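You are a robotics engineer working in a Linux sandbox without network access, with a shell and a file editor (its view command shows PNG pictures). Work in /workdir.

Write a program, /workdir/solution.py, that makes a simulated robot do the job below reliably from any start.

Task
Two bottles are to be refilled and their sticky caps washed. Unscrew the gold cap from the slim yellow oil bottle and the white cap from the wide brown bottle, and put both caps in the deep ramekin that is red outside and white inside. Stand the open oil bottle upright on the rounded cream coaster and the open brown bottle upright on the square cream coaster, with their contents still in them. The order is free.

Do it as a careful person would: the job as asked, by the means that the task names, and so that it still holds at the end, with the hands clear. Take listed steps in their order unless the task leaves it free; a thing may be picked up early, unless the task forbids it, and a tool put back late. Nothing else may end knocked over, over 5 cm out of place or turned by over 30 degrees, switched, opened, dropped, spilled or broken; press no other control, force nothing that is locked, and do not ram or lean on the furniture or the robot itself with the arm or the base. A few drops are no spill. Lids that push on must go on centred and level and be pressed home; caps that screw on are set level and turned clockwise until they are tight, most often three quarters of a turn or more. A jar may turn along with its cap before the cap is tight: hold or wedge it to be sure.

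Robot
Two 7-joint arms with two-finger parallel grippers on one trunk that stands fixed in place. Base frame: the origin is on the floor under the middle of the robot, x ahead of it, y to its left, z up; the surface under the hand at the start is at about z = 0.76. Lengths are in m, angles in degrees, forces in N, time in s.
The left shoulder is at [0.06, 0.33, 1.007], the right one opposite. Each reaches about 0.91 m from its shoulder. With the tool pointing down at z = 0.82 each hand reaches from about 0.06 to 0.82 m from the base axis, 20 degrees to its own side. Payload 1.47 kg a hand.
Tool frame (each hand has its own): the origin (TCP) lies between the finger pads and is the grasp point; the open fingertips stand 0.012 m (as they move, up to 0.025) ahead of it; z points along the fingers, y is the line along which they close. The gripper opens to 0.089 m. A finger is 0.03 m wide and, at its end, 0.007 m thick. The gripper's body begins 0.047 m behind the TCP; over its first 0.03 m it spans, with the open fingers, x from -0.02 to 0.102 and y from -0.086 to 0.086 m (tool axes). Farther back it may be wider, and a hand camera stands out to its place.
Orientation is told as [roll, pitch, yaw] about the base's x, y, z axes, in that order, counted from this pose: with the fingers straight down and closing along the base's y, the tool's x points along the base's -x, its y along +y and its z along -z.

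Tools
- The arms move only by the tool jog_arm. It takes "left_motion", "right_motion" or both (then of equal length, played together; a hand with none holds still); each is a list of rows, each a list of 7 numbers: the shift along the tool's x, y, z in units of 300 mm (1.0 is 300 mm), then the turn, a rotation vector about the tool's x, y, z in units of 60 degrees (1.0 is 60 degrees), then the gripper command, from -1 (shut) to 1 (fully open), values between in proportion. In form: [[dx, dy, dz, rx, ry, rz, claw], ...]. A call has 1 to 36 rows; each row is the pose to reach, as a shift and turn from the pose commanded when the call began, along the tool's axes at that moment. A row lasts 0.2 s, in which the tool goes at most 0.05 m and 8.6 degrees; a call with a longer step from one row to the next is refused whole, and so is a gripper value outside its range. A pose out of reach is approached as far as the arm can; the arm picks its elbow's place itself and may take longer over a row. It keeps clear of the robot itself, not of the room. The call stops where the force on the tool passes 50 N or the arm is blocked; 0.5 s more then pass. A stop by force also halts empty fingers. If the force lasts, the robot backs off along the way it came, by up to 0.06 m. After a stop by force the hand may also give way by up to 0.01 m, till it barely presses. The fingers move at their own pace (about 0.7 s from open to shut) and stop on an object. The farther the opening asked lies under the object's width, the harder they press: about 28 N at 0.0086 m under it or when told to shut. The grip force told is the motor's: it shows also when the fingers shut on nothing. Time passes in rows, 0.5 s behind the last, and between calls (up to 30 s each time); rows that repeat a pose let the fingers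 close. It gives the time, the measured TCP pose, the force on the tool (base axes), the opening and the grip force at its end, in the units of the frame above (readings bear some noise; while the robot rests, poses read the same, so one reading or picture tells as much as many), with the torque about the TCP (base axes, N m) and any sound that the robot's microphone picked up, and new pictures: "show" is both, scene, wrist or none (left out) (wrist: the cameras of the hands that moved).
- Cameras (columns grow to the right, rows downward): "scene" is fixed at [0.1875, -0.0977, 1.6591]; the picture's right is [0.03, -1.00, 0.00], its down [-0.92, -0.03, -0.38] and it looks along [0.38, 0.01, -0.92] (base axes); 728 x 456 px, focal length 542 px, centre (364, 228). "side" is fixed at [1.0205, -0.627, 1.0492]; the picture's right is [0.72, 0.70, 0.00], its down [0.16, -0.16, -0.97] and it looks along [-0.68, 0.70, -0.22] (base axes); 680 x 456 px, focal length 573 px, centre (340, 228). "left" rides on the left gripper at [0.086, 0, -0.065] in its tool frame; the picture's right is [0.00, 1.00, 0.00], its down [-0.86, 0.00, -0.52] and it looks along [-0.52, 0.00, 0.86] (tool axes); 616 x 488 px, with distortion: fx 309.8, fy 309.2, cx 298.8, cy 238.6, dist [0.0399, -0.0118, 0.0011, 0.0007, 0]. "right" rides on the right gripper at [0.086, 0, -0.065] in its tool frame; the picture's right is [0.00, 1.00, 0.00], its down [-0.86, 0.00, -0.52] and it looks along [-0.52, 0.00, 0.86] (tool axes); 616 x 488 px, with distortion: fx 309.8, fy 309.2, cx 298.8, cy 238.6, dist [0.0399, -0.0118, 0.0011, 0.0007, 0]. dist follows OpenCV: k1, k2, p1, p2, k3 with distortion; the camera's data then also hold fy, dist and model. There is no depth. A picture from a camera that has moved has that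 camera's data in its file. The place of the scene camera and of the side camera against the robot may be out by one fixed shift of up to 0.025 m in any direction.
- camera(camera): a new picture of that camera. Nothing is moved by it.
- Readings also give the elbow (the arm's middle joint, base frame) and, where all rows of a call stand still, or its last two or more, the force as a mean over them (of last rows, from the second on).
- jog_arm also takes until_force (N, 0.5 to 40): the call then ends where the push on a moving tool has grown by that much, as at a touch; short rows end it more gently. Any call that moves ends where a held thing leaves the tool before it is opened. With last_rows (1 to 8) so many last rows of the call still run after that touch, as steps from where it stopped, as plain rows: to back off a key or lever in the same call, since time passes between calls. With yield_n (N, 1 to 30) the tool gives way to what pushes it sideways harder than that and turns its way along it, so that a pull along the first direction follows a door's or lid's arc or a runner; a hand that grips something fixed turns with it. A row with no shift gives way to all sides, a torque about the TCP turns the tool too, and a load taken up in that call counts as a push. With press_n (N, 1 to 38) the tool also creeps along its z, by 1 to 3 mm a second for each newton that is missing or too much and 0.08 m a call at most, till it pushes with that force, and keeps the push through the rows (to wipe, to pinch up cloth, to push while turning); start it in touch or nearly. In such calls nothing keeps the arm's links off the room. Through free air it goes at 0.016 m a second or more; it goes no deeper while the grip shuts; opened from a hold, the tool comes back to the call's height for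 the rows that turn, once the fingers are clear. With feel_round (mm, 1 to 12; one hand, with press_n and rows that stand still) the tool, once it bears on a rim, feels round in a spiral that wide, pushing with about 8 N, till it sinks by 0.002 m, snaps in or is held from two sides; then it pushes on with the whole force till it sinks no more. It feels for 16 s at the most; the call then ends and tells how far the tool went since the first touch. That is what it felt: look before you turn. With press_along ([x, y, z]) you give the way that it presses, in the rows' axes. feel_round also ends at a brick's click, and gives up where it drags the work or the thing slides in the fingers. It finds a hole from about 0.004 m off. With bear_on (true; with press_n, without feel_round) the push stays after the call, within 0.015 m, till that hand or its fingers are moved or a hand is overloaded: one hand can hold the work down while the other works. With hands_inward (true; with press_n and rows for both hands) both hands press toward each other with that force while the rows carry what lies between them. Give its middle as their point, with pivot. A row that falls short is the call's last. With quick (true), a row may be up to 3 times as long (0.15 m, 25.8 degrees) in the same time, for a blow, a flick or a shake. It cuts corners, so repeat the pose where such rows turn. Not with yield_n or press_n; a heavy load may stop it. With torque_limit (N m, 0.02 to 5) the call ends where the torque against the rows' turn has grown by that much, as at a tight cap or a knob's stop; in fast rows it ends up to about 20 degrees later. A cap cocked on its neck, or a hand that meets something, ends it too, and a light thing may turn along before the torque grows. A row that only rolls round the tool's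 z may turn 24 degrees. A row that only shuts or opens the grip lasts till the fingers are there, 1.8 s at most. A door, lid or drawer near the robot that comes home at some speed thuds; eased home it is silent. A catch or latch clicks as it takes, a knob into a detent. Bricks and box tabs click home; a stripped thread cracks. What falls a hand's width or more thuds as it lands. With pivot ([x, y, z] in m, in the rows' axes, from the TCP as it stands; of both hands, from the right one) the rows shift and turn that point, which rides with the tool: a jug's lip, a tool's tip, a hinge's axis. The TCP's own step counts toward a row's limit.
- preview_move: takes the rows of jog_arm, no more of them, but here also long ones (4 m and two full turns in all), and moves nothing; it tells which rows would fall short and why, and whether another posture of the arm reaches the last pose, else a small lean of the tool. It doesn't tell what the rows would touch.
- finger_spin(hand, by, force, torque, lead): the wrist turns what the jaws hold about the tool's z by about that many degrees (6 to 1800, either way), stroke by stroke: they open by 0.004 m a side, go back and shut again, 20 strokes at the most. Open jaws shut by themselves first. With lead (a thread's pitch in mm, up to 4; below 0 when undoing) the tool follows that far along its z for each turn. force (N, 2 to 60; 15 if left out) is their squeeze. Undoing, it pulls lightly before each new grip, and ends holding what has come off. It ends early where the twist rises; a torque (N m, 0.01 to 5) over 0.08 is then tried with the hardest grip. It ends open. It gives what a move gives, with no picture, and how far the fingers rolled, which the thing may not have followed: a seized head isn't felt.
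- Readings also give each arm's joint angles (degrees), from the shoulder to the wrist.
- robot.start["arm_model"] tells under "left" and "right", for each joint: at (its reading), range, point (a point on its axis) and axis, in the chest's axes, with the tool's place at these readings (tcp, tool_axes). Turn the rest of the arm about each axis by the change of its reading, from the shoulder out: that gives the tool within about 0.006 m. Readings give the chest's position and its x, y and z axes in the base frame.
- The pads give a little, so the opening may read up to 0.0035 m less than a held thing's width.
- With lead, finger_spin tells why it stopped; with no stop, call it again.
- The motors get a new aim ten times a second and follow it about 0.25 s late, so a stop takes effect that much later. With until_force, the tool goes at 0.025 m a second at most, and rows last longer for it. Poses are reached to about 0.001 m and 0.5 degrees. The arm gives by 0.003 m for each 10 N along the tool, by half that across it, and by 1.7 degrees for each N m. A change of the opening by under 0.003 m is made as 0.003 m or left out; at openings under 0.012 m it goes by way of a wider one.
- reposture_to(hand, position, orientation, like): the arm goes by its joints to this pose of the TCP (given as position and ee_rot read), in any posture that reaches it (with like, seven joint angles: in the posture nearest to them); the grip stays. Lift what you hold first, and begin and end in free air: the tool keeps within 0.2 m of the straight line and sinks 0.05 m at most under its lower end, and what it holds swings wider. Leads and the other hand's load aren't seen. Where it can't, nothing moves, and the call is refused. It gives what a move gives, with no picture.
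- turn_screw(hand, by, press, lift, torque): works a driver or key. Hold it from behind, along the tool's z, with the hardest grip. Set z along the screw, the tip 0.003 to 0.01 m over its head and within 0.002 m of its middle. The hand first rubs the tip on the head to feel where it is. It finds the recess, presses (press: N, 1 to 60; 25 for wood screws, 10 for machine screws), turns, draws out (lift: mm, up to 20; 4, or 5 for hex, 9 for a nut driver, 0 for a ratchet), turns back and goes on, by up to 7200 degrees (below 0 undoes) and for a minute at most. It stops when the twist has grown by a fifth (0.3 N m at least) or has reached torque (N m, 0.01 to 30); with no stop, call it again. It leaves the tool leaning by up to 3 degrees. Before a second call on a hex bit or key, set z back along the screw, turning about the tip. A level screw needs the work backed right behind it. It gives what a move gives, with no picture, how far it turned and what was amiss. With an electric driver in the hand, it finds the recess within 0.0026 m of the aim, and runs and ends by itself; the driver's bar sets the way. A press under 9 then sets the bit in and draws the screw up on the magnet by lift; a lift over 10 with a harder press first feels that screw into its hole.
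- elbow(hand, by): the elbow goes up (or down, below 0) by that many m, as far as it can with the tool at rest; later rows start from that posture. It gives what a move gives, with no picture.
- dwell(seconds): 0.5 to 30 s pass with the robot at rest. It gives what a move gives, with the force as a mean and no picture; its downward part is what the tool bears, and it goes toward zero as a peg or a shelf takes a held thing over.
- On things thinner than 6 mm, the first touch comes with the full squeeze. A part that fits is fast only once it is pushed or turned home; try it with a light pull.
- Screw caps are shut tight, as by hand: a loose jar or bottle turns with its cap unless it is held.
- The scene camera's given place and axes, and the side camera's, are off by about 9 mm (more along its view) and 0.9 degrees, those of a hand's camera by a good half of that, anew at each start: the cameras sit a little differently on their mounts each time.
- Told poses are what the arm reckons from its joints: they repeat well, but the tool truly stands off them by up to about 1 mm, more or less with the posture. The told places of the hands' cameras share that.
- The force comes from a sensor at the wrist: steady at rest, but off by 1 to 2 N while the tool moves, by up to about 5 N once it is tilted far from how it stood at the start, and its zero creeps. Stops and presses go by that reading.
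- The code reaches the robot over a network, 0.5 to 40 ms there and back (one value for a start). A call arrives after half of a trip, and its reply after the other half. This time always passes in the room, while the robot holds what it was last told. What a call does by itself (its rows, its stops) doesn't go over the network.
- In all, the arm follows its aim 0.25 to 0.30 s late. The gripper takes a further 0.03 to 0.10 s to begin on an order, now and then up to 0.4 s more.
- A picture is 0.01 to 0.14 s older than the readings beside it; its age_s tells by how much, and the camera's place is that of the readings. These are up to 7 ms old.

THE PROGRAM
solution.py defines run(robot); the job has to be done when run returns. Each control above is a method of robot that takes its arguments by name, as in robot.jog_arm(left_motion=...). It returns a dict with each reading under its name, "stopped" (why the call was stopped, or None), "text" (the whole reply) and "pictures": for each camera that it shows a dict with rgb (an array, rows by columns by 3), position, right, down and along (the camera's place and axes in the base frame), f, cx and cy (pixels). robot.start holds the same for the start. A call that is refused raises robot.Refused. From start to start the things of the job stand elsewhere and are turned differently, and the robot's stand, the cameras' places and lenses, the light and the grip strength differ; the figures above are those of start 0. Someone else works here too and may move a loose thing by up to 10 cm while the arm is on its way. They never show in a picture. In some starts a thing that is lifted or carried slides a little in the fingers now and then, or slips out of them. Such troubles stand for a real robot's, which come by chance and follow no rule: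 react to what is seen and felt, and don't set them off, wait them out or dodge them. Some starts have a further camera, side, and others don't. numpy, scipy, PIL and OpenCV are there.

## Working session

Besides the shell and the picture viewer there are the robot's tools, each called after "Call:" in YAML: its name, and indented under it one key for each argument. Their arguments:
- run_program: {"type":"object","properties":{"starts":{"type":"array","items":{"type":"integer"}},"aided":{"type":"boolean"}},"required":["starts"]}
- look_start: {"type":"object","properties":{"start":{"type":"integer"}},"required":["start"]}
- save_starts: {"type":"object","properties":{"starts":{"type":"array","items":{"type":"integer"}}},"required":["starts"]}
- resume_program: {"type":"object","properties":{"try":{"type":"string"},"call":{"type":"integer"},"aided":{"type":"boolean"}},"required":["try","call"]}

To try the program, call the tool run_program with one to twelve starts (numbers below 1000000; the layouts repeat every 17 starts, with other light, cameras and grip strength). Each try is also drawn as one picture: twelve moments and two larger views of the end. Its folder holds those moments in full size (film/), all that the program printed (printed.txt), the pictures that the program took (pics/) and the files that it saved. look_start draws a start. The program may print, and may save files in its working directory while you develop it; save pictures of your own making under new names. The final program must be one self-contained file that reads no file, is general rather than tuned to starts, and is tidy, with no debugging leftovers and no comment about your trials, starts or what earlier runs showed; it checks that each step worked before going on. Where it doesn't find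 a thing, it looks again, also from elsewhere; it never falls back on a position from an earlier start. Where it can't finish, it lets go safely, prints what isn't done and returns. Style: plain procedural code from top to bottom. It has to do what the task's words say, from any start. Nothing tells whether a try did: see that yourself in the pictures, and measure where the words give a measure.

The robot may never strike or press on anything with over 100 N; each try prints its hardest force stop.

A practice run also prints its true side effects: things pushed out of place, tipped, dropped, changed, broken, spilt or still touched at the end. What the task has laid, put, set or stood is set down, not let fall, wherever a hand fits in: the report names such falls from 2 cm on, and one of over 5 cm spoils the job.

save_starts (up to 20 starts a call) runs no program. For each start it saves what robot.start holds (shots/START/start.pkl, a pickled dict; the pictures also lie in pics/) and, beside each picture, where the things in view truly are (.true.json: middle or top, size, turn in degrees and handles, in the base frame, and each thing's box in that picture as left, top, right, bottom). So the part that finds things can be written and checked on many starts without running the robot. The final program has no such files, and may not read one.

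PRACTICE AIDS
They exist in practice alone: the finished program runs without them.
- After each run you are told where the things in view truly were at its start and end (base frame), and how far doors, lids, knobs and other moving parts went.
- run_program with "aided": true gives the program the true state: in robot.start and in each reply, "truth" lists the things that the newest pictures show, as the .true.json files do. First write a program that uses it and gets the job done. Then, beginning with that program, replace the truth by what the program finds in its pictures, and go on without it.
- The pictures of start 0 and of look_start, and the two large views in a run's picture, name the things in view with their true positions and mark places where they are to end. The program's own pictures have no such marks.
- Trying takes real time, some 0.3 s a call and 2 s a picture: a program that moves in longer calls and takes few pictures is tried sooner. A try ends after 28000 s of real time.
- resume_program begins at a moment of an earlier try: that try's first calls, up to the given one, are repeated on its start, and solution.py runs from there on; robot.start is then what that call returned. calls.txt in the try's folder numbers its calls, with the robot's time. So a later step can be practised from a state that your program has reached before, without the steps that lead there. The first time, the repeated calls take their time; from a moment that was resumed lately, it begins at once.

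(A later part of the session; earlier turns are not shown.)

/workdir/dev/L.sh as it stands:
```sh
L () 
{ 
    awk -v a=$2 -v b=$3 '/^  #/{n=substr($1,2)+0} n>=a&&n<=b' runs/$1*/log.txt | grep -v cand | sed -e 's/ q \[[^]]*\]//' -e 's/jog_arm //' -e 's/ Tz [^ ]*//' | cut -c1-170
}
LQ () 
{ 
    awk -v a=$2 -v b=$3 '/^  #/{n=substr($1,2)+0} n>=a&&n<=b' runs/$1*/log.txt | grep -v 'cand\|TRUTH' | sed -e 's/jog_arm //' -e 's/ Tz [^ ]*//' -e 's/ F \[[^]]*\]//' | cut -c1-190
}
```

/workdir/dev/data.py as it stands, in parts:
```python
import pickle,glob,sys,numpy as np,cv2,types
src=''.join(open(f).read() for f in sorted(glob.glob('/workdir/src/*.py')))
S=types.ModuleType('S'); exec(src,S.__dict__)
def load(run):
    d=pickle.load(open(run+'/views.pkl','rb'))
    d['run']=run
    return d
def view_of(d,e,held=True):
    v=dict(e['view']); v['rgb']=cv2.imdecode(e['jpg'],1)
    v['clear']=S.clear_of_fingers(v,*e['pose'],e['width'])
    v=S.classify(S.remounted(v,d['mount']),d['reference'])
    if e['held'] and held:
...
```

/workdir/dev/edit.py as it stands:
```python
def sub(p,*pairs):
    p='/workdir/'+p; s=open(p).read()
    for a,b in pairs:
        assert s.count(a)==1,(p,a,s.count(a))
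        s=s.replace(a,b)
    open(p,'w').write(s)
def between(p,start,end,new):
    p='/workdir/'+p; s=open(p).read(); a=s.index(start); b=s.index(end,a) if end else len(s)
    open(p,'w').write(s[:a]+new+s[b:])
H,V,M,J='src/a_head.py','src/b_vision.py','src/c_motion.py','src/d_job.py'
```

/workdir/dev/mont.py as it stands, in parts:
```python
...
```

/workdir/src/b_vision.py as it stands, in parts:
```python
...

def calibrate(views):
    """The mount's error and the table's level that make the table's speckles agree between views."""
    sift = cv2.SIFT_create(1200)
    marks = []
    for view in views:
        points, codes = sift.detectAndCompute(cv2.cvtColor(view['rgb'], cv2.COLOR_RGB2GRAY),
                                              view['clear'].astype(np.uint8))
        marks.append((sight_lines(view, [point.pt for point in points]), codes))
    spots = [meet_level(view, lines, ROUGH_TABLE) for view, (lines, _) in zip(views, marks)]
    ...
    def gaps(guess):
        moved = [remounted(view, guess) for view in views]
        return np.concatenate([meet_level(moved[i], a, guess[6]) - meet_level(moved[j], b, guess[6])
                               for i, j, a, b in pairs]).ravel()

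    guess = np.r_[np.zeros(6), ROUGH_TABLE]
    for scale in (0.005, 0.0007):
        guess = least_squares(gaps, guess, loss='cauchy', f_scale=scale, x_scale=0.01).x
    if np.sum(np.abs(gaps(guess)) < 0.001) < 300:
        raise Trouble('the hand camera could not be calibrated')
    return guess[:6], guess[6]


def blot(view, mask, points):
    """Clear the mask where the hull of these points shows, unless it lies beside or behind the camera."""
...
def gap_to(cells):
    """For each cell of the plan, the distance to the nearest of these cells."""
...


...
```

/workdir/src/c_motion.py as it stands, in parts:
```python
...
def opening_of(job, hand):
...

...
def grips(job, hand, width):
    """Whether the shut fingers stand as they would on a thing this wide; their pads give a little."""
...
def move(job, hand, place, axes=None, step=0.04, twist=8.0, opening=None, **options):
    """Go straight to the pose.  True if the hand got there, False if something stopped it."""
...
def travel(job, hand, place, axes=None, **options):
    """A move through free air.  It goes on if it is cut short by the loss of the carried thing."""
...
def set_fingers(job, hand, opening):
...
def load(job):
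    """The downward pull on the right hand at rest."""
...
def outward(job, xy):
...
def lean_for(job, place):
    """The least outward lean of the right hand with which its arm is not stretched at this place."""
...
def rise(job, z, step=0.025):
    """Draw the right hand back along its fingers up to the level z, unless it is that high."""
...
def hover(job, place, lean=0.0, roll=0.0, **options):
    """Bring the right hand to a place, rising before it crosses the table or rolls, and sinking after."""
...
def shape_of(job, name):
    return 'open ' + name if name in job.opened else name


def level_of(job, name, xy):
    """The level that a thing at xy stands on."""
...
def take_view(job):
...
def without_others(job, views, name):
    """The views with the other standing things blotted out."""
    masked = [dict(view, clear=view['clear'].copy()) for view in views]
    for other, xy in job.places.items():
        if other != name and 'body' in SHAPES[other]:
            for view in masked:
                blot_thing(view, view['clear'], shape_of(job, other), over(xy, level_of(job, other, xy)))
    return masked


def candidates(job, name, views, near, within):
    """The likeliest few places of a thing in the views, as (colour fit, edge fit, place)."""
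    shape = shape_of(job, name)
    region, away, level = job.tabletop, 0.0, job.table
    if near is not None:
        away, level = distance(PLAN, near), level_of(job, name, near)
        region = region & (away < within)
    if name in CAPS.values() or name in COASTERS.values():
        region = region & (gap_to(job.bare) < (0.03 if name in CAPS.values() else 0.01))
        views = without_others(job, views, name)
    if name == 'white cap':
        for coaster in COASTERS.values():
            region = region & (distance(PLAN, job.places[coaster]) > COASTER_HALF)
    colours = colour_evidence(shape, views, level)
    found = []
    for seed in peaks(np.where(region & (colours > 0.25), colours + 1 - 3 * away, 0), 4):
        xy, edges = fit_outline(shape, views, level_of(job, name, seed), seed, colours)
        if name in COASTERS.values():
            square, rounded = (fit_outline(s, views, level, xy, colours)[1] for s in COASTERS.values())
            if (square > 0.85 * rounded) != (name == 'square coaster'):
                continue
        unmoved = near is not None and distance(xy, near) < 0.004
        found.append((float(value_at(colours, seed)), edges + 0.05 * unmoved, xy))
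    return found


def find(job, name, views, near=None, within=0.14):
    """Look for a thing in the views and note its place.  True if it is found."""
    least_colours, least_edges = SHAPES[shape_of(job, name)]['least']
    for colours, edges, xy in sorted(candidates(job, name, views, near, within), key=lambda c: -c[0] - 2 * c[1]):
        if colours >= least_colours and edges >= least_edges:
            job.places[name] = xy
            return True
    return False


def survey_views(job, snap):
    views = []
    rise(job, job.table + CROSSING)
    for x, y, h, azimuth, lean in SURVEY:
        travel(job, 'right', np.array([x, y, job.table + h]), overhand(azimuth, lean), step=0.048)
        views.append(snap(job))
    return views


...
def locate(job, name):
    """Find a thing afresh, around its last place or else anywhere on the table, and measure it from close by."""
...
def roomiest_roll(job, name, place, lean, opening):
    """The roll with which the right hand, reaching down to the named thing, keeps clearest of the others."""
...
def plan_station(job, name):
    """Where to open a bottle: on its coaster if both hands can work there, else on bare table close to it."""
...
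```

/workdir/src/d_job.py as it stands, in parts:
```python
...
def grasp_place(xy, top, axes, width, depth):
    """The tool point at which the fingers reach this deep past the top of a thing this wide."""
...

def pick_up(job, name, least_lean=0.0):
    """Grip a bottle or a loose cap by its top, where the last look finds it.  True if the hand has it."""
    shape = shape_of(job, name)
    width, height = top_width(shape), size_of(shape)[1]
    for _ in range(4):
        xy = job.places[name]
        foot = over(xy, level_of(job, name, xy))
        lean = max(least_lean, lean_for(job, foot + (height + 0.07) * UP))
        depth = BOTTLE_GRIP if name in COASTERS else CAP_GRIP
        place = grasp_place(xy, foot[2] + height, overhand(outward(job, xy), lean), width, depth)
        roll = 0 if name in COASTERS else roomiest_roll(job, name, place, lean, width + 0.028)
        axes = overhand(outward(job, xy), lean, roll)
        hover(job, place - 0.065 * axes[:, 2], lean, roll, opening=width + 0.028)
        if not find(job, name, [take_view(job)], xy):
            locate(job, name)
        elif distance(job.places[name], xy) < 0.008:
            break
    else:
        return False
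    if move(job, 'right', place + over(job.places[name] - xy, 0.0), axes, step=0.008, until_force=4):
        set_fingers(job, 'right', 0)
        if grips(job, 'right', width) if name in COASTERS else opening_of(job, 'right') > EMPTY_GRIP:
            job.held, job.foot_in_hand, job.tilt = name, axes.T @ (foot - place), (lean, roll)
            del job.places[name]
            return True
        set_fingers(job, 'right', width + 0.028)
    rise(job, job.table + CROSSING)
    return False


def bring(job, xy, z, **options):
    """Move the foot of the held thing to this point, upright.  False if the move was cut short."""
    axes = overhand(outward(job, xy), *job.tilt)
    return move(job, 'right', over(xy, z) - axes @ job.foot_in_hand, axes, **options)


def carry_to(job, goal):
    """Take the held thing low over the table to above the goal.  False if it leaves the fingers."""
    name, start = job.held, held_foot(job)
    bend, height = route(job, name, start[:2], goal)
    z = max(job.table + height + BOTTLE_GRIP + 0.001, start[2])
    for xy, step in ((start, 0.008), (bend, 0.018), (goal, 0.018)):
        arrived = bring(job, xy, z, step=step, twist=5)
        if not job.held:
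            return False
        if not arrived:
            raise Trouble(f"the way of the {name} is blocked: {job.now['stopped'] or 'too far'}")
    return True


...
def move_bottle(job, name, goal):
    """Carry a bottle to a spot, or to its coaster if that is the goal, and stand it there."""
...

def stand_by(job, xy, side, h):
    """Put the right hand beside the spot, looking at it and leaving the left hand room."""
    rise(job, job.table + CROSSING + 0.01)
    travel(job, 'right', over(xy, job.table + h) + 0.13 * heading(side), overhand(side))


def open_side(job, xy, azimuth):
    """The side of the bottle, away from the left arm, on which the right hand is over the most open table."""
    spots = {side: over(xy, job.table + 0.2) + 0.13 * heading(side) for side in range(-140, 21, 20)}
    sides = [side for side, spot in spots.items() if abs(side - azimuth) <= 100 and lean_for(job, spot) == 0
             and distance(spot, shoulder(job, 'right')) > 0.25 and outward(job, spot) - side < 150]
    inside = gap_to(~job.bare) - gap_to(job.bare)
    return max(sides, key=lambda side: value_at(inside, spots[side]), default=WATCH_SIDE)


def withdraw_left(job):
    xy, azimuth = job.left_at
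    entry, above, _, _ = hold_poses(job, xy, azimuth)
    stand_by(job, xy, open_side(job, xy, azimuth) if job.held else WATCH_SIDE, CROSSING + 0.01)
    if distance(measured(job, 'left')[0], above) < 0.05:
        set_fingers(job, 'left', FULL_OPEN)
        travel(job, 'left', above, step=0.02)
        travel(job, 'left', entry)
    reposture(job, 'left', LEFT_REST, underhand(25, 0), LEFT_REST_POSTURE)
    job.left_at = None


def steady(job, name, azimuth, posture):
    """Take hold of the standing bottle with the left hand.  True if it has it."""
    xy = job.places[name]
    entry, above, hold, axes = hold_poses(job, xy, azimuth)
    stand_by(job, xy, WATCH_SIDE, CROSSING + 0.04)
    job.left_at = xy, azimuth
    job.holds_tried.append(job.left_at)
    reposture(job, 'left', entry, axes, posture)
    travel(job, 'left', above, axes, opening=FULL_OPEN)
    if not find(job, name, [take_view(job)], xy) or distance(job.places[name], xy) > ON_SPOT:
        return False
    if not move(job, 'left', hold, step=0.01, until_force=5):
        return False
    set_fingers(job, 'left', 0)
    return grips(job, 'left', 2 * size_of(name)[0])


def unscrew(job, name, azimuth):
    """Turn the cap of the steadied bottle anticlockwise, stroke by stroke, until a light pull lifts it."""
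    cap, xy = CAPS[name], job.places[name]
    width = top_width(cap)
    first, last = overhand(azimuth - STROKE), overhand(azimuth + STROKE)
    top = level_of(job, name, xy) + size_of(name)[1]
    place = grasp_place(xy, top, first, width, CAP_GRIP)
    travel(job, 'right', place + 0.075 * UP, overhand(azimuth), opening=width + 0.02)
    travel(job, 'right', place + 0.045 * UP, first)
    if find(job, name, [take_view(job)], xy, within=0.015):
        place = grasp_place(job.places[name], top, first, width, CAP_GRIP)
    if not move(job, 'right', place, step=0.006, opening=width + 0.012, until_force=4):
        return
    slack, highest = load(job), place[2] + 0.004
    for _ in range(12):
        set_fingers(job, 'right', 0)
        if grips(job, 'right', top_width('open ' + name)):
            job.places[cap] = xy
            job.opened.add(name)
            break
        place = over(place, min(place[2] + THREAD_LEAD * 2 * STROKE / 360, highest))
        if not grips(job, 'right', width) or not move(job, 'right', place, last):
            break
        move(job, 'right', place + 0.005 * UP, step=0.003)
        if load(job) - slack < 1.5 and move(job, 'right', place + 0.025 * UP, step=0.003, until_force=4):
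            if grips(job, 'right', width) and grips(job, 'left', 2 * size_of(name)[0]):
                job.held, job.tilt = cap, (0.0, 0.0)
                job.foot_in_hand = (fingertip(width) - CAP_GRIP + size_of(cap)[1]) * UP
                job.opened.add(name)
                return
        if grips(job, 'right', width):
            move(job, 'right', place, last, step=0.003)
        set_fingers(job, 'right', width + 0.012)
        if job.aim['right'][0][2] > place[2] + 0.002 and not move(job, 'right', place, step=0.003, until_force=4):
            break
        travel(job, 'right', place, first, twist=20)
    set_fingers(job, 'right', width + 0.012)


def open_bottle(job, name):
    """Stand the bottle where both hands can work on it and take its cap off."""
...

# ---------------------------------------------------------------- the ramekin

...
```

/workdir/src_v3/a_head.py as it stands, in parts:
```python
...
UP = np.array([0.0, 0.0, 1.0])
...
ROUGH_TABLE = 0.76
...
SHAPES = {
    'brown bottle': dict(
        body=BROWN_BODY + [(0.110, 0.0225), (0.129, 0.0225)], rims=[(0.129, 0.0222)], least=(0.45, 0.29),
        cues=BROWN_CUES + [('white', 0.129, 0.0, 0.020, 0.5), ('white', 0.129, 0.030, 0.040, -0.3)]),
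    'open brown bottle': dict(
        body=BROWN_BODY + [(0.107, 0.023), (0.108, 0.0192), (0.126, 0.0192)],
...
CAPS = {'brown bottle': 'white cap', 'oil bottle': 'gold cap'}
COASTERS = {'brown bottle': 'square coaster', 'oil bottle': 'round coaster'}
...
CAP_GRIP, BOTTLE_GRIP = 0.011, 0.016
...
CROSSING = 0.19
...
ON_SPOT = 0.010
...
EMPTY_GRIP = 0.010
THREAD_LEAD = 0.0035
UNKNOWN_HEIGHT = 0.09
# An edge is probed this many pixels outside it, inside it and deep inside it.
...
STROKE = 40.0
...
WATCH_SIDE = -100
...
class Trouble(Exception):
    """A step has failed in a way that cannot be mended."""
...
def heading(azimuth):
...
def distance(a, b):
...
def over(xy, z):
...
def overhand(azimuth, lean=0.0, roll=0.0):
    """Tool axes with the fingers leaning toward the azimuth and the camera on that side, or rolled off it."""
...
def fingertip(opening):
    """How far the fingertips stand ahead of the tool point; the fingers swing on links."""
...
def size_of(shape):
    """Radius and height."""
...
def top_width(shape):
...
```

```bash
cd /workdir; for s in 34 35 36 37 41 42; do echo == $s; grep -n -A7 INJECT runs/013_start$s/log.txt | grep "INJECT\|MOVED\|TRUTH\|  #" | sed -e 's/ q \[[^]]*\]//' -e 's/ F \[[^]]*\]//' -e 's/jog_arm //' | cut -c1-130 | awk '/INJECT/{c=0} /  #/{c++; if(c>1) next} {print}'; done
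```

```text
== 34
160:INJECT drop white cap [ 0.596 -0.226  0.928]
161-  #77 t=153.7 left [0.4709, -0.2693, 0.8207] [-0.2, -60.2, -30.3] w 0.0889 0.0 Tz 0.0   
162-      TRUTH white cap [0.597, -0.226, 0.938] -> [0.597, -0.227, 0.769] tilt 0
381:INJECT drop gold cap [ 0.464 -0.153  0.92 ]
382-  #179 t=320.1 right [0.464, -0.1529, 0.9191] [-0.1, 0.0, -156.3] w 0.0 22.5 Tz 0.0   
383-      TRUTH gold cap [0.464, -0.154, 0.929] -> [0.52, -0.135, 0.798] tilt 85
== 35
135:INJECT drop white cap [ 0.682 -0.288  0.927]
136-  #74 t=149.9 left [0.6361, -0.1574, 0.9572] [-0.1, -60.0, -4.1] w 0.0888 0.0 Tz -0.02   
137-      TRUTH white cap [0.682, -0.289, 0.938] -> [0.682, -0.289, 0.769] tilt 0
457:INJECT drop oil bottle [ 0.331 -0.128  0.783]
458-  #215 t=366.2 right [0.332, -0.1282, 0.9058] [-0.2, -0.3, -143.5] w 0.0 22.0 Tz -0.01   
459-      TRUTH oil bottle [0.333, -0.128, 0.836] -> [0.333, -0.127, 0.816] tilt 0
== 36
135:INJECT drop white cap [ 0.705 -0.43   0.927]
136-  #74 t=143.9 left [0.5385, -0.2202, 1.085] [0.1, -59.9, -23.3] w 0.0889 0.0 Tz 0.0   
137-      TRUTH white cap [0.706, -0.43, 0.939] -> [0.706, -0.43, 0.009] tilt 0
1512:INJECT drop gold cap [ 0.44  -0.343  0.894]
1513-  #801 t=1154.8 right [0.4402, -0.343, 0.9579] [0.1, 0.3, -175.1] w 0.0 22.8 Tz 0.01   
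1514-      TRUTH gold cap [0.44, -0.343, 0.905] -> [0.439, -0.346, 0.884] tilt 28
== 37
137:INJECT drop white cap [ 0.662 -0.199  0.898]
138-  #71 t=144.7 right [0.6627, -0.1984, 0.9595] [0.1, 0.0, -156.5] w 0.0 20.8 Tz 0.0   
139-      TRUTH white cap [0.662, -0.199, 0.908] -> [0.663, -0.199, 0.883] tilt 0
983:INJECT drop oil bottle [ 0.661 -0.099  0.785]
984-  #445 t=691.3 right [0.6848, -0.122, 0.9053] [0.1, 22.1, -161.8] w 0.0 20.4 Tz 0.04   
985-      TRUTH oil bottle [0.661, -0.099, 0.842] -> [0.661, -0.099, 0.816] tilt 0
== 41
134:INJECT drop white cap [ 0.577 -0.393  0.929]
135-  #72 t=143.7 left [0.639, -0.2792, 0.8212] [-0.4, -60.2, -21.3] w 0.0888 0.1 Tz -0.08   
136-      TRUTH white cap [0.577, -0.392, 0.939] -> [0.44, -1.556, 0.022] tilt 90
138-      TRUTH white cap [0.44, -1.556, 0.022] -> [0.44, -1.549, 0.022] tilt 90
230:INJECT drop oil bottle [0.661 0.097 0.785]
231-  #115 t=215.1 right [0.5166, -0.1047, 0.909] [-0.2, 17.0, -153.6] w 0.0 22.9 Tz 0.0   
232-      TRUTH oil bottle [0.661, 0.095, 0.842] -> [0.661, 0.096, 0.816] tilt 0
233-      TRUTH gold cap [0.66, 0.096, 0.894] -> [0.661, 0.096, 0.868] tilt 0
394:INJECT drop gold cap [ 0.585 -0.352  0.931]
395-  #199 t=351.1 left [0.4528, -0.3282, 0.9596] [-0.1, -59.8, -84.6] w 0.0888 0.1 Tz -0.03   
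396-      TRUTH gold cap [0.584, -0.352, 0.939] -> [0.583, -0.352, 0.768] tilt 0
== 42
57:INJECT drop brown bottle [0.64  0.019 0.781]
58-  #26 t=67.7 right [0.6459, -0.0476, 0.9181] [0.3, 14.9, -154.8] w 0.0 22.7 Tz -0.02  STOP stopped in row 4 (right hand): the h
59-      TRUTH brown bottle [0.639, 0.019, 0.848] -> [0.649, -0.021, 0.827] tilt 34
60-      TRUTH white cap [0.639, 0.019, 0.905] -> [0.656, -0.053, 0.874] tilt 34
63-      MOVED brown bottle [0.649, -0.021, 0.827] -> [0.672, -0.076, 0.793] tilt 90
64-      TRUTH brown bottle [0.649, -0.021, 0.827] -> [0.672, -0.076, 0.793] tilt 90
1465:INJECT drop gold cap [ 0.528 -0.301  0.926]
1466-  #796 t=1180.9 left [0.3952, -0.2779, 0.9579] [-0.4, -60.1, -86.4] w 0.0888 0.1 Tz 0.03   
1467-      TRUTH gold cap [0.53, -0.301, 0.942] -> [0.507, -0.336, 0.768] tilt 180
1566:INJECT drop oil bottle [ 0.395 -0.302  0.757]
1567-  #839 t=1247.3 right [0.3948, -0.3019, 0.9032] [0.1, -0.3, -175.3] w 0.0204 28.2 Tz 0.01   
1568-      TRUTH oil bottle [0.396, -0.301, 0.817] -> [0.396, -0.302, 0.842] tilt 0
1570-      TRUTH oil bottle [0.396, -0.302, 0.842] -> [0.345, -0.33, 0.842] tilt 0
1572-      TRUTH oil bottle [0.345, -0.33, 0.842] -> [0.294, -0.358, 0.841] tilt 0
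```

```bash
cd /workdir && for s in 34 36 37 41; do echo == $s; awk '/^  #/{n=$1} /cand (white|gold) cap/{c=$0} /find (white|gold) cap . True/{print n, $2, $4, $6,$7,$8,$9,$10,$11, substr(c,19,26)}' runs/013_start$s/log.txt | awk '{k=$2 substr($4,1,5) substr($5,1,5); if(!(k in seen)){seen[k]=1; print}}' | head -14; done; . dev/L.sh; L 013_start42 23 26; grep -n "seen_in_ramekin" runs/013_start34/log.txt | grep "<"; grep -h -A2 "until_force': 4}  *STOP\|until_force': 4} STOP" runs/01[012]*/log.txt | grep "  #" | grep STOP | cut -c1-100 | head
```

```text
== 34
#90 white 1 [0.5965, -0.2255] err [-0.5 1.5]   0.86 0.58 [ 0.596 -0.226]
#255 gold 1 [0.3743, 0.1896] err [-145.7 324.6]  0.50 0.20 [0.374 0.19 ]
#257 gold 1 [0.3746, 0.1519] err [-145.4 286.9]  0.42 0.25 [0.375 0.152]
== 36
#103 white 1 [0.3527, 0.2138] err [-353.3 643.8]   0.58 0.20 [0.465 0.076] |
#127 white 1 [0.3475, -0.017] err [-358.5 413. ]  0.67 0.31 [ 0.347 -0.017]
#816 gold 1 [0.3629, -0.358] err [-76.1 -13. ] 0.85 0.38 [ 0.363 -0.358]
#821 gold 1 [0.3883, -0.423] err [-50.7 -78. ] 0.56 0.25 [ 0.388 -0.423]
#831 gold 1 [0.407, -0.3686] err [-32. -23.6]  0.67 0.42 [ 0.407 -0.369]
#884 white 1 [0.3521, 0.2141] err [-353.9 644.1]   0.62 0.18 [ 0.398 -0.091]
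#1108 white 1 [0.351, 0.2159] err [-355. 645.9]   0.62 0.18 [ 0.397 -0.09 ]
#1521 gold 1 [0.4017, -0.307] err [-39.3 39. ] 0.58 0.28 [ 0.402 -0.307] 
#1526 gold 1 [0.4508, -0.4229] err [ -1.2 -72.9] 0.73 0.23 [ 0.451 -0.423] 
#1534 gold 1 [0.4102, -0.2817] err [-32.8 64.3]  0.60 0.23 [ 0.41  -0.282]
#1544 gold 1 [0.4118, -0.4233] err [-31.2 -77.3]  0.78 0.31 [ 0.412 -0.423]
#1554 gold 1 [0.4296, -0.285] err [-13.4 61. ] 0.59 0.21 [ 0.43  -0.285]
#1574 gold 1 [0.4461, -0.2871] err [ 3.1 58.9] 0.51 0.24 [ 0.446 -0.287]
#1586 gold 1 [0.4277, -0.3148] err [-15.3 31.2]  0.44 0.26 [ 0.428 -0.315]
== 37
#105 white 1 [0.458, 0.2362] err [-205. 435.2]   0.85 0.31 [0.458 0.236] |
#129 white 1 [0.458, 0.2359] err [-205. 434.9]   0.85 0.33 [0.458 0.236] |
#161 white 1 [0.4509, 0.2222] err [-212.1 421.2]   0.75 0.30 [0.451 0.222] |
#183 white 1 [0.4504, 0.2218] err [-212.6 420.8]   0.75 0.34 [0.45  0.222] |
#199 white 1 [0.449, 0.2218] err [-214. 420.8]   0.75 0.35 [0.449 0.222] |
#215 white 1 [0.4493, 0.2221] err [-213.7 421.1]   0.75 0.35 [0.449 0.222] |
#625 white 1 [0.4481, 0.2207] err [-214.9 419.7]   0.75 0.34 [0.448 0.221] |
== 41
#211 gold 1 [0.5837, -0.3515] err [0.7 0.5]  0.93 0.43 [ 0.584 -0.352]
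  #23 t=62.8 right [0.6697, 0.0556, 0.917] [0.3, 15.0, -147.4] w 0.044 27.5 F [-0.7, 0.0, -1.0]   
      TRUTH brown bottle [0.672, 0.059, 0.823] -> [0.673, 0.058, 0.848] tilt 1
      TRUTH white cap [0.672, 0.058, 0.88] -> [0.673, 0.057, 0.905] tilt 1
  #24 t=64.0 right [0.6363, 0.0173, 0.9165] [0.3, 15.2, -149.0] w 0.044 27.9 F [-0.7, -0.1, -0.8]   
      TRUTH brown bottle [0.673, 0.058, 0.848] -> [0.639, 0.019, 0.848] tilt 1
      TRUTH white cap [0.673, 0.057, 0.905] -> [0.639, 0.019, 0.905] tilt 1
INJECT drop brown bottle [0.64  0.019 0.781]
  #26 t=67.7 right [0.6459, -0.0476, 0.9181] [0.3, 14.9, -154.8] w 0.0 22.7 F [-1.0, -0.2, 1.6]  STOP stopped in row 4 (right hand): the held thing left the tool; the com
      TRUTH brown bottle [0.639, 0.019, 0.848] -> [0.649, -0.021, 0.827] tilt 34
      TRUTH white cap [0.639, 0.019, 0.905] -> [0.656, -0.053, 0.874] tilt 34
< carry_to False
181:< seen_in_ramekin False
398:< seen_in_ramekin False
494:< seen_in_ramekin False
591:< seen_in_ramekin True
  #146 t=270.8 jog_arm right [0.4804, -0.2598, 0.8972] [-0.2, -0.2, 119.9] w 0.0236 27.5 F [0.3, -0.
  #655 t=980.3 jog_arm right [0.4441, -0.2083, 0.7912] [0.1, -0.1, -132.7] w 0.0519 0.1 F [-1.1, -1.
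  #688 t=1023.5 jog_arm right [0.4431, -0.2095, 0.7912] [0.0, -0.1, -132.7] w 0.0519 0.1 F [-0.3, -1
```

```bash
cd /workdir && . dev/L.sh; LQ 013_start42 19 23 | cut -c1-150; grep "< calibrate" runs/013_start42/log.txt;  L 010_start9 143 150 | cut -c1-150;  grep -B1 "< seen_in_ramekin" runs/013_start34/log.txt | head -12; python3 dev/show.py white 013_36:127 013_37:129 gold 013_34:257 013_36:816 013_36:831 013_36:1544 2>&1 | tail -3
```

```text
  #19 t=55.9 right [0.6543, 0.0476, 0.9547] [0.3, 15.0, -147.4] w 0.0728 0.0 q [5, 44, 42, 70, -33, 61, 16]   
  #20 camera right
    find brown bottle 1 True [0.672, 0.06] err [0. 1.]
  #21 t=59.8 right [0.6686, 0.0574, 0.8917] [0.3, 15.0, -147.3] w 0.0728 0.0 q [7, 51, 41, 69, -38, 57, 17] {'until_force': 4}  
  #22 t=61.4 right [0.6691, 0.0571, 0.8919] [0.3, 15.0, -147.3] w 0.044 27.7 q [7, 51, 41, 68, -38, 57, 17]   
< pick_up True
> carry_to [0.68, -0.26]
    route [0.6728, 0.0587] ([0.64, 0.02], 0.008) [0.68, -0.26]
  #23 t=62.8 right [0.6697, 0.0556, 0.917] [0.3, 15.0, -147.4] w 0.044 27.5 q [7, 49, 41, 66, -36, 59, 16]   
< calibrate ([-0.0004, 0.0083, 0.0015, -0.0021, -0.0071, 0.0039], 0.7565)
  #143 t=272.5 right [0.5918, 0.0886, 0.8862] [-0.2, 4.1, -142.1] w 0.052 0.1 F [0.2, -0.2, 0.0] {'until_force': 4}  
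  #144 t=274.1 right [0.5919, 0.0887, 0.8857] [-0.3, 4.1, -142.1] w 0.0237 28.3 F [0.5, -0.3, -0.1]   
< pick_up True
> carry_to [0.56, -0.14]
    route [0.5926, 0.0901] ([0.5763, -0.025], 0.008) [0.56, -0.14]
  #145 t=275.3 right [0.5912, 0.0901, 0.9052] [-0.3, 4.0, -142.1] w 0.0237 28.2 F [0.4, -0.1, -2.0]   
      TRUTH oil bottle [0.593, 0.088, 0.817] -> [0.592, 0.089, 0.836] tilt 0
      TRUTH gold cap [0.593, 0.088, 0.869] -> [0.592, 0.09, 0.888] tilt 0
  #146 t=277.4 right [0.5751, -0.0243, 0.9051] [-0.2, 3.7, -150.0] w 0.0237 27.9 F [0.2, -0.2, -1.7]   
      TRUTH oil bottle [0.592, 0.089, 0.836] -> [0.576, -0.025, 0.836] tilt 0
      TRUTH gold cap [0.592, 0.09, 0.888] -> [0.576, -0.025, 0.888] tilt 0
  #147 t=279.4 right [0.5582, -0.1395, 0.9046] [-0.3, 4.0, -159.9] w 0.0237 28.0 F [0.4, 0.0, -1.8]   
      TRUTH oil bottle [0.576, -0.025, 0.836] -> [0.559, -0.14, 0.835] tilt 0
      TRUTH gold cap [0.576, -0.025, 0.888] -> [0.559, -0.14, 0.887] tilt 0
< carry_to True
> set_down
  #148 t=282.4 right [0.5576, -0.139, 0.8857] [-0.3, 4.0, -159.9] w 0.0237 27.7 F [0.0, -0.2, -0.1] {'until_force': 2.5} STOP stopped in row 12 (right
      TRUTH oil bottle [0.559, -0.14, 0.835] -> [0.558, -0.14, 0.817] tilt 0
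      TRUTH gold cap [0.559, -0.14, 0.887] -> [0.558, -0.14, 0.869] tilt 0
  #149 t=283.7 right [0.5576, -0.139, 0.8857] [-0.3, 4.0, -159.9] w 0.0356 0.0 F [0.3, -0.2, -0.2]   
  #150 t=285.1 right [0.552, -0.1412, 0.9702] [-0.3, 4.1, -159.9] w 0.0356 0.2 F [0.2, 0.1, -0.5]   
< set_down None
< move_bottle None
> locate oil bottle
  #88 camera right
< seen_in_ramekin False
--
  #187 camera right
< seen_in_ramekin False
--
  #235 camera right
< seen_in_ramekin False
--
  #284 camera right
< seen_in_ramekin True
```

```bash
cd /workdir && grep -h "< calibrate" runs/00[58]*/log.txt runs/01*/log.txt | sed -e 's/.*\], //' | tr -d ')' | sort | tr '\n' ' '; python3 dev/show.py white 013_36:127 013_37:129 gold 013_34:257 013_36:816 013_36:831 013_36:1544 013_34:183 013_34:185 2>&1 | tail -3
```

```text
0.7565 0.7578 0.7578 0.7579 0.7579 0.7581 0.7584 0.7585 0.7587 0.7587 0.7587 0.7588 0.7588 0.7588 0.7591 0.7592 0.7593 0.7594 0.7595 0.7596 0.7597 0.7597 0.7599 0.76 0.7603 0.7605 0.7605 0.7606 0.7607 0.7607 0.7612 0.7618 
```

View /workdir/view/a.png

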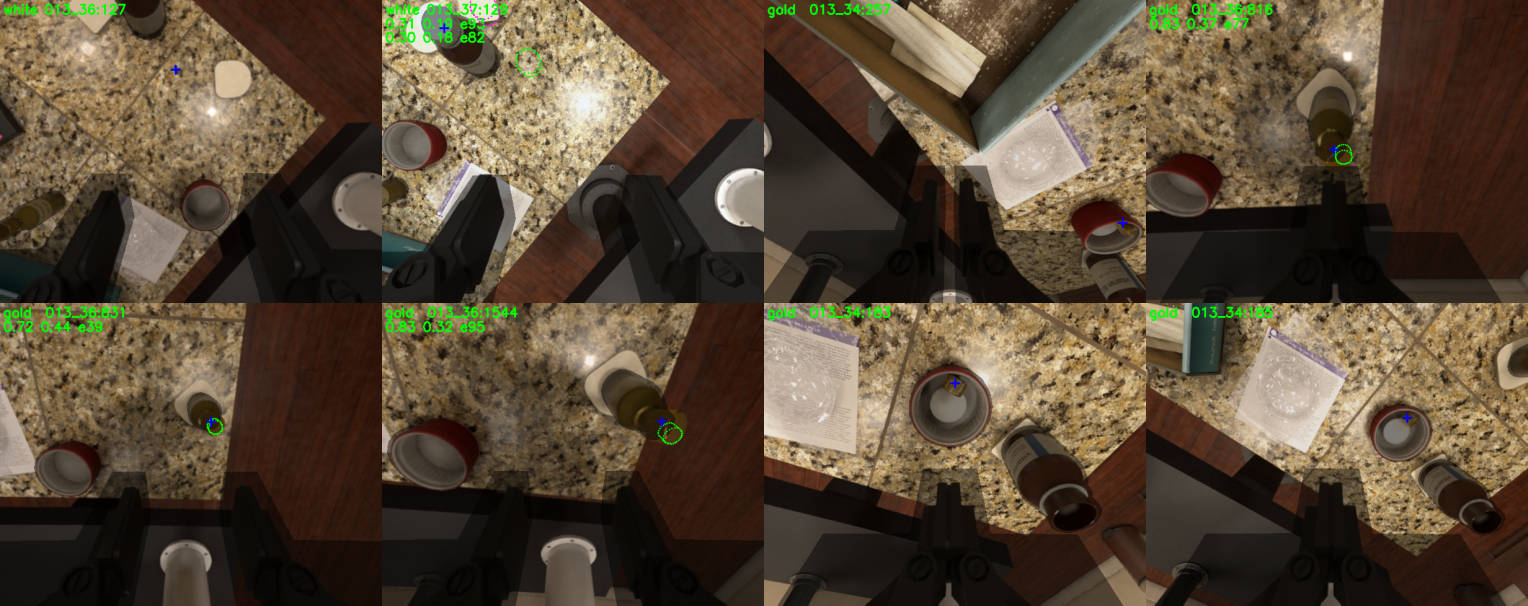

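```bash
cd /workdir && python3 - <<'E'
import glob,re,numpy as np
for d in sorted(glob.glob('runs/01[12]*')):
    out=[]; cur=None
    for l in open(d+'/log.txt'):
        if l.startswith('> unscrew'): cur=[]
        if cur is not None and ' dwell ' in l: cur.append(-eval(re.search(r' F (\[.*?\])',l)[1])[2])
        if l.startswith('< unscrew') and cur: out.append(np.round(np.array(cur[1:])-cur[0],1).tolist()); cur=None
    print(d[5:],out)
E
grep -n -B6 -A6 "#146 t=270.8" runs/010*/log.txt | grep "  #" | sed -e 's/ q \[[^]]*\]//' -e 's/jog_arm //' | cut -c1-190 | cut -d/ -f2-
```

```text
011_start10 [[4.3, 4.4, 4.3, 0.4], [5.8, 6.0, 5.8, 0.3]]
011_start12 [[2.9, 4.0, 3.8, -0.1], [5.0, 4.6, 5.1, -0.1]]
011_start13 [[5.1, 4.5, 4.9, 0.3], [5.3, 5.9, 5.3, 0.2]]
011_start14 [[3.9, 4.6, 5.1, -0.1], [6.7, 5.1, 6.6, 0.1]]
011_start15 [[2.7, 3.8, 3.8, 0.1], [5.5, 5.2, 5.4, 0.2]]
011_start16 [[3.7, 4.2, 3.9, 0.1], [5.6, 5.6, 5.8, 0.7]]
012_start21 [[4.5, 3.5, 4.3, 0.4], [4.0, 3.7, 3.4, 0.0]]
012_start22 [[5.0, 4.6, 4.8, 0.4], [5.4, 6.4, 5.6, 0.5]]
012_start23 [[4.1, 4.1, 4.2, 0.0], [7.7, 7.6, 7.3, 0.1]]
012_start27 [[6.6, 6.4, 6.9, 0.8], [5.6, 5.4, 5.9, 0.5]]
012_start30 [[4.2, 4.8, 4.4, 0.4], [5.7, 6.2, 6.5, 0.7]]
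012_start31 [[6.5, 6.5, 6.0, 0.0], [5.8, 6.4, 6.5, 0.1]]
012_start32 [[4.2, 3.0, 2.9, -0.2], [5.6, 5.2, 5.2, 0.3]]
012_start33 [[3.8, 4.2, 4.1, 0.1], [5.8, 5.8, 5.9, 0.4]]
010_start11/log.txt-311-  #140 t=262.1 right [0.4808, -0.2591, 0.8912] [-0.1, -0.1, 120.4] w 0.0355 0.1 F [0.1, 0.1, -0.2] Tz 0.0   
010_start11/log.txt-312-  #141 t=263.6 right [0.4807, -0.259, 0.8912] [-0.2, 0.0, 40.0] w 0.0355 0.1 F [0.3, 0.3, 0.1] Tz 0.01   
010_start11/log.txt-313-  #142 t=265.0 right [0.4806, -0.2588, 0.8913] [-0.2, 0.0, 40.1] w 0.0236 28.0 F [-0.1, 1.0, 0.3] Tz 0.0   
010_start11/log.txt-314-  #143 t=267.8 right [0.4805, -0.2592, 0.8922] [-0.2, -0.2, 120.0] w 0.0236 27.8 F [-0.2, 0.9, 0.1] Tz -0.01   
010_start11/log.txt-315-  #144 t=268.7 right [0.4811, -0.2603, 0.8972] [-0.2, -0.2, 119.9] w 0.0236 1.1 F [0.5, 0.7, -0.3] Tz 0.01   
010_start11/log.txt-316-  #145 t=269.8 dwell right [0.4812, -0.2601, 0.8972] [-0.2, -0.2, 119.9] w 0.0236 27.6 F [0.5, -0.4, 0.4] Tz 0.0   
010_start11/log.txt:317:  #146 t=270.8 right [0.4804, -0.2598, 0.8972] [-0.2, -0.2, 119.9] w 0.0236 27.5 F [0.3, -0.4, 0.0] Tz 0.0 {'until_force': 4} STOP stopped in row 2 (right hand):
010_start11/log.txt-318-  #147 t=271.8 right [0.4808, -0.2595, 0.8972] [0.0, 0.1, 120.8] w 0.0236 27.8 F [-2.7, -0.3, 8.2] Tz -0.02   
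010_start11/log.txt-319-  #148 t=273.6 right [0.4805, -0.2597, 0.8973] [0.0, 0.1, 120.8] w 0.0355 0.0 F [0.3, 0.3, 0.0] Tz 0.01   
010_start11/log.txt-320-  #149 t=275.1 right [0.4802, -0.2607, 0.8879] [0.0, 0.1, 40.2] w 0.0355 0.0 F [0.5, 0.5, -0.1] Tz 0.02   
010_start11/log.txt-321-  #150 t=276.7 right [0.4797, -0.26, 0.8879] [0.1, 0.1, 40.3] w 0.0236 27.7 F [-1.2, 2.6, 0.6] Tz 0.01   
010_start11/log.txt-322-  #151 t=279.2 right [0.4799, -0.2604, 0.8888] [0.2, 0.0, 120.1] w 0.0236 27.5 F [0.1, 0.9, -0.2] Tz 0.0   
010_start11/log.txt-323-  #152 t=280.2 right [0.4803, -0.261, 0.8944] [0.1, 0.0, 120.2] w 0.0236 27.9 F [0.4, 0.5, 0.0] Tz 0.0   
```

```bash
cd /workdir && python3 - <<'E'
import sys; sys.path.insert(0,'dev')
from edit import *
sub(H,("""THREAD_LEAD = 0.0035
""","""# How far a cap rises in one turn, and how much higher it sits once it is off its thread.
THREAD_LEAD, LOOSE_RISE = 0.0035, 0.003
"""))
for p in (H,V):
    if "def calibrate" in open(p).read():
        sub(p,("""        raise Trouble('the hand camera could not be calibrated')
    return guess[:6], guess[6]
""","""        raise Trouble('the hand camera could not be calibrated')
    # The pictures tell the level to about 2 mm; within that, the table's nominal level is the better guess.
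    table = guess[6] + np.clip(ROUGH_TABLE - guess[6], -0.002, 0.002)
    return least_squares(lambda mount: gaps(np.r_[mount, table]), guess[:6], loss='cauchy', f_scale=0.0007).x, table
"""))
sub(M,("""    return 'open ' + name if name in job.opened else name
""","""    return 'open ' + name if job.caps.get(name) in ('off', 'in the ramekin') else name
"""),
("""    \"\"\"The views with the other standing things blotted out.\"\"\"""","""    \"\"\"The views with the bottles and the ramekin blotted out, but for the named thing.\"\"\""""),
("""        if other != name and 'body' in SHAPES[other]:
""","""        if other != name and other in (*COASTERS, 'ramekin'):
"""),
("""def candidates(job, name, views, near, within):
    \"\"\"The likeliest few places of a thing in the views, as (colour fit, edge fit, place).\"\"\"
    shape = shape_of(job, name)
""","""def candidates(job, name, shape, views, near, within):
    \"\"\"The likeliest few places of a thing of this shape in the views, as (colour fit, edge fit, place).\"\"\"
"""),
("""        region = region & (gap_to(job.bare) < (0.03 if name in CAPS.values() else 0.01))
""","""        region = region & (gap_to(job.bare) < (0.03 if name == 'gold cap' and near is not None else 0.01))
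"""))
between(M,"def find(job","def survey_views",'''def find(job, name, views, near=None, within=0.14):
    """Look for a thing in the views and note its place.  True if it is found."""
    shapes = [name, 'open ' + name] if job.caps.get(name) == 'loose' else [shape_of(job, name)]
    found = [(colours + 2 * edges, xy) for shape in shapes
             for colours, edges, xy in candidates(job, name, shape, views, near, within)
             if colours >= SHAPES[shape]['least'][0] and edges >= SHAPES[shape]['least'][1]]
    if found:
        job.places[name] = max(found, key=lambda candidate: candidate[0])[1]
    return bool(found)


''')
between(J,"def pick_up(job","def bring(",'''def reach_for(job, name, depth, least_lean=0.0):
    """Put the open fingers this deep round the top of a thing, where the last look finds it.  True if they get there."""
    shape = shape_of(job, name)
    width, height = top_width(shape), size_of(shape)[1]
    for _ in range(4):
        xy = job.places[name]
        foot = over(xy, level_of(job, name, xy))
        lean = max(least_lean, lean_for(job, foot + (height + 0.07) * UP))
        place = grasp_place(xy, foot[2] + height, overhand(outward(job, xy), lean), width, depth)
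        roll = 0 if name in COASTERS else roomiest_roll(job, name, place, lean, width + 0.028)
        axes = overhand(outward(job, xy), lean, roll)
        hover(job, place - 0.065 * axes[:, 2], lean, roll, opening=width + 0.028)
        if not find(job, name, [take_view(job)], xy):
            locate(job, name)
        elif distance(job.places[name], xy) < 0.008:
            job.foot_in_hand, job.tilt = axes.T @ (foot - place), (lean, roll)
            return move(job, 'right', place + over(job.places[name] - xy, 0.0), axes, step=0.008, until_force=4)
    return False


def pick_up(job, name, least_lean=0.0):
    """Grip a bottle or a stray cap by its top.  True if the hand has it."""
    width = top_width(shape_of(job, name))
    if reach_for(job, name, BOTTLE_GRIP if name in COASTERS else CAP_GRIP, least_lean):
        set_fingers(job, 'right', 0)
        if grips(job, 'right', width) if name in COASTERS else opening_of(job, 'right') > EMPTY_GRIP:
            job.held = name
            del job.places[name]
            return True
        set_fingers(job, 'right', width + 0.028)
    rise(job, job.table + CROSSING)
    return False


''')
sub(J,("""    z = max(job.table + height + BOTTLE_GRIP + 0.001, start[2])
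""","""    # Should the thing slip out, the fingers pass over its top.
    z = max(job.table + height + BOTTLE_GRIP + 0.002 + 0.015 * np.sin(np.radians(job.tilt[0])), start[2])
"""))
between(J,"def open_side(","def withdraw_left",'')
sub(J,("""def stand_by(job, xy, side, h):
    \"\"\"Put the right hand beside the spot, looking at it and leaving the left hand room.\"\"\"
    rise(job, job.table + CROSSING + 0.01)
    travel(job, 'right', over(xy, job.table + h) + 0.13 * heading(side), overhand(side))
""","""def stand_by(job, xy):
    \"\"\"Put the right hand beside the spot, looking at it and leaving the left hand room.\"\"\"
    rise(job, job.table + CROSSING + 0.01)
    travel(job, 'right', over(xy, job.table + CROSSING + 0.04) + 0.13 * heading(WATCH_SIDE), overhand(WATCH_SIDE))
"""),
("""    stand_by(job, xy, open_side(job, xy, azimuth) if job.held else WATCH_SIDE, CROSSING + 0.01)
""","""    stand_by(job, xy)
"""),
("""    stand_by(job, xy, WATCH_SIDE, CROSSING + 0.04)
""","""    stand_by(job, xy)
"""))
between(J,"def unscrew(","# ---------------------------------------------------------------- the ramekin",'''def unscrew(job, name, azimuth):
    """Turn the cap of the steadied bottle anticlockwise, stroke by stroke.  True once a light pull lifts it."""
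    xy, width = job.places[name], top_width(name)
    first, last = overhand(azimuth - STROKE), overhand(azimuth + STROKE)
    top = level_of(job, name, xy) + size_of(name)[1]
    place = grasp_place(xy, top, first, width, CAP_GRIP)
    travel(job, 'right', place + 0.075 * UP, overhand(azimuth), opening=width + 0.02)
    travel(job, 'right', place + 0.045 * UP, first)
    if find(job, name, [take_view(job)], xy, within=0.015):
        place = grasp_place(job.places[name], top, first, width, CAP_GRIP)
    if not move(job, 'right', place, step=0.006, opening=width + 0.012, until_force=4):
        return False
    slack, highest, loose = load(job), place[2] + LOOSE_RISE + 0.001, False
    for _ in range(12):
        set_fingers(job, 'right', 0)
        place = over(place, min(place[2] + THREAD_LEAD * 2 * STROKE / 360, highest))
        if not grips(job, 'right', width) or not move(job, 'right', place, last):
            break
        move(job, 'right', place + 0.005 * UP, step=0.003)
        loose = load(job) - slack < 1.5 and grips(job, 'left', 2 * size_of(name)[0])
        move(job, 'right', place, last, step=0.003)
        if loose:
            break
        set_fingers(job, 'right', width + 0.012)
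        travel(job, 'right', place, first, twist=20)
    bare_neck = opening_of(job, 'right') < width - 0.004
    set_fingers(job, 'right', width + 0.012)
    return loose or bare_neck


def loosen_cap(job, name):
    """Stand the bottle where both hands can work on it and turn its cap off the thread."""
    station = None
    for _ in range(7):
        xy = locate(job, name)
        if station is None or distance(xy, station) > ON_SPOT:
            station, (azimuth, posture) = plan_station(job, name)
        if distance(xy, station) > ON_SPOT:
            move_bottle(job, name, station)
            continue
        if steady(job, name, azimuth, posture) and unscrew(job, name, azimuth):
            job.caps[name] = 'loose'
        withdraw_left(job)
        if job.caps[name] == 'loose':
            job.holds_tried.clear()
            return
        station = None
    raise Trouble(f'the {CAPS[name]} does not come loose')


def lift_cap(job, name):
    """Lift the loose cap, feeling whether it is still on its bottle and whether the bottle stays behind."""
    cap, width = CAPS[name], top_width(name)
    if reach_for(job, name, CAP_GRIP - LOOSE_RISE):
        seat, slack = job.aim['right'][0], load(job)
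        set_fingers(job, 'right', 0)
        rise(job, seat[2] + 0.006, step=0.003) if opening_of(job, 'right') > width - 0.004 else None
        if opening_of(job, 'right') < width - 0.004:
            job.caps[name] = 'off'
        elif load(job) - slack < 0.7:
            job.caps[name], job.held = 'off', cap
            job.foot_in_hand = (fingertip(width) - CAP_GRIP + size_of(cap)[1]) * UP
            rise(job, seat[2] + 0.03, step=0.005)
            return
        else:
            job.caps[name] = 'tight'
            move(job, 'right', seat, step=0.003, until_force=3)
        set_fingers(job, 'right', width + 0.012)
    rise(job, job.table + CROSSING)


''')
E
grep -n "opened" src/*.py
```

```text
src/d_job.py:352:    if name not in job.opened:
src/d_job.py:366:                          table=ROUGH_TABLE, claw={'left': 1.0, 'right': 1.0}, places={}, opened=set(),
src/d_job.py:375:                    if name not in job.opened:
```

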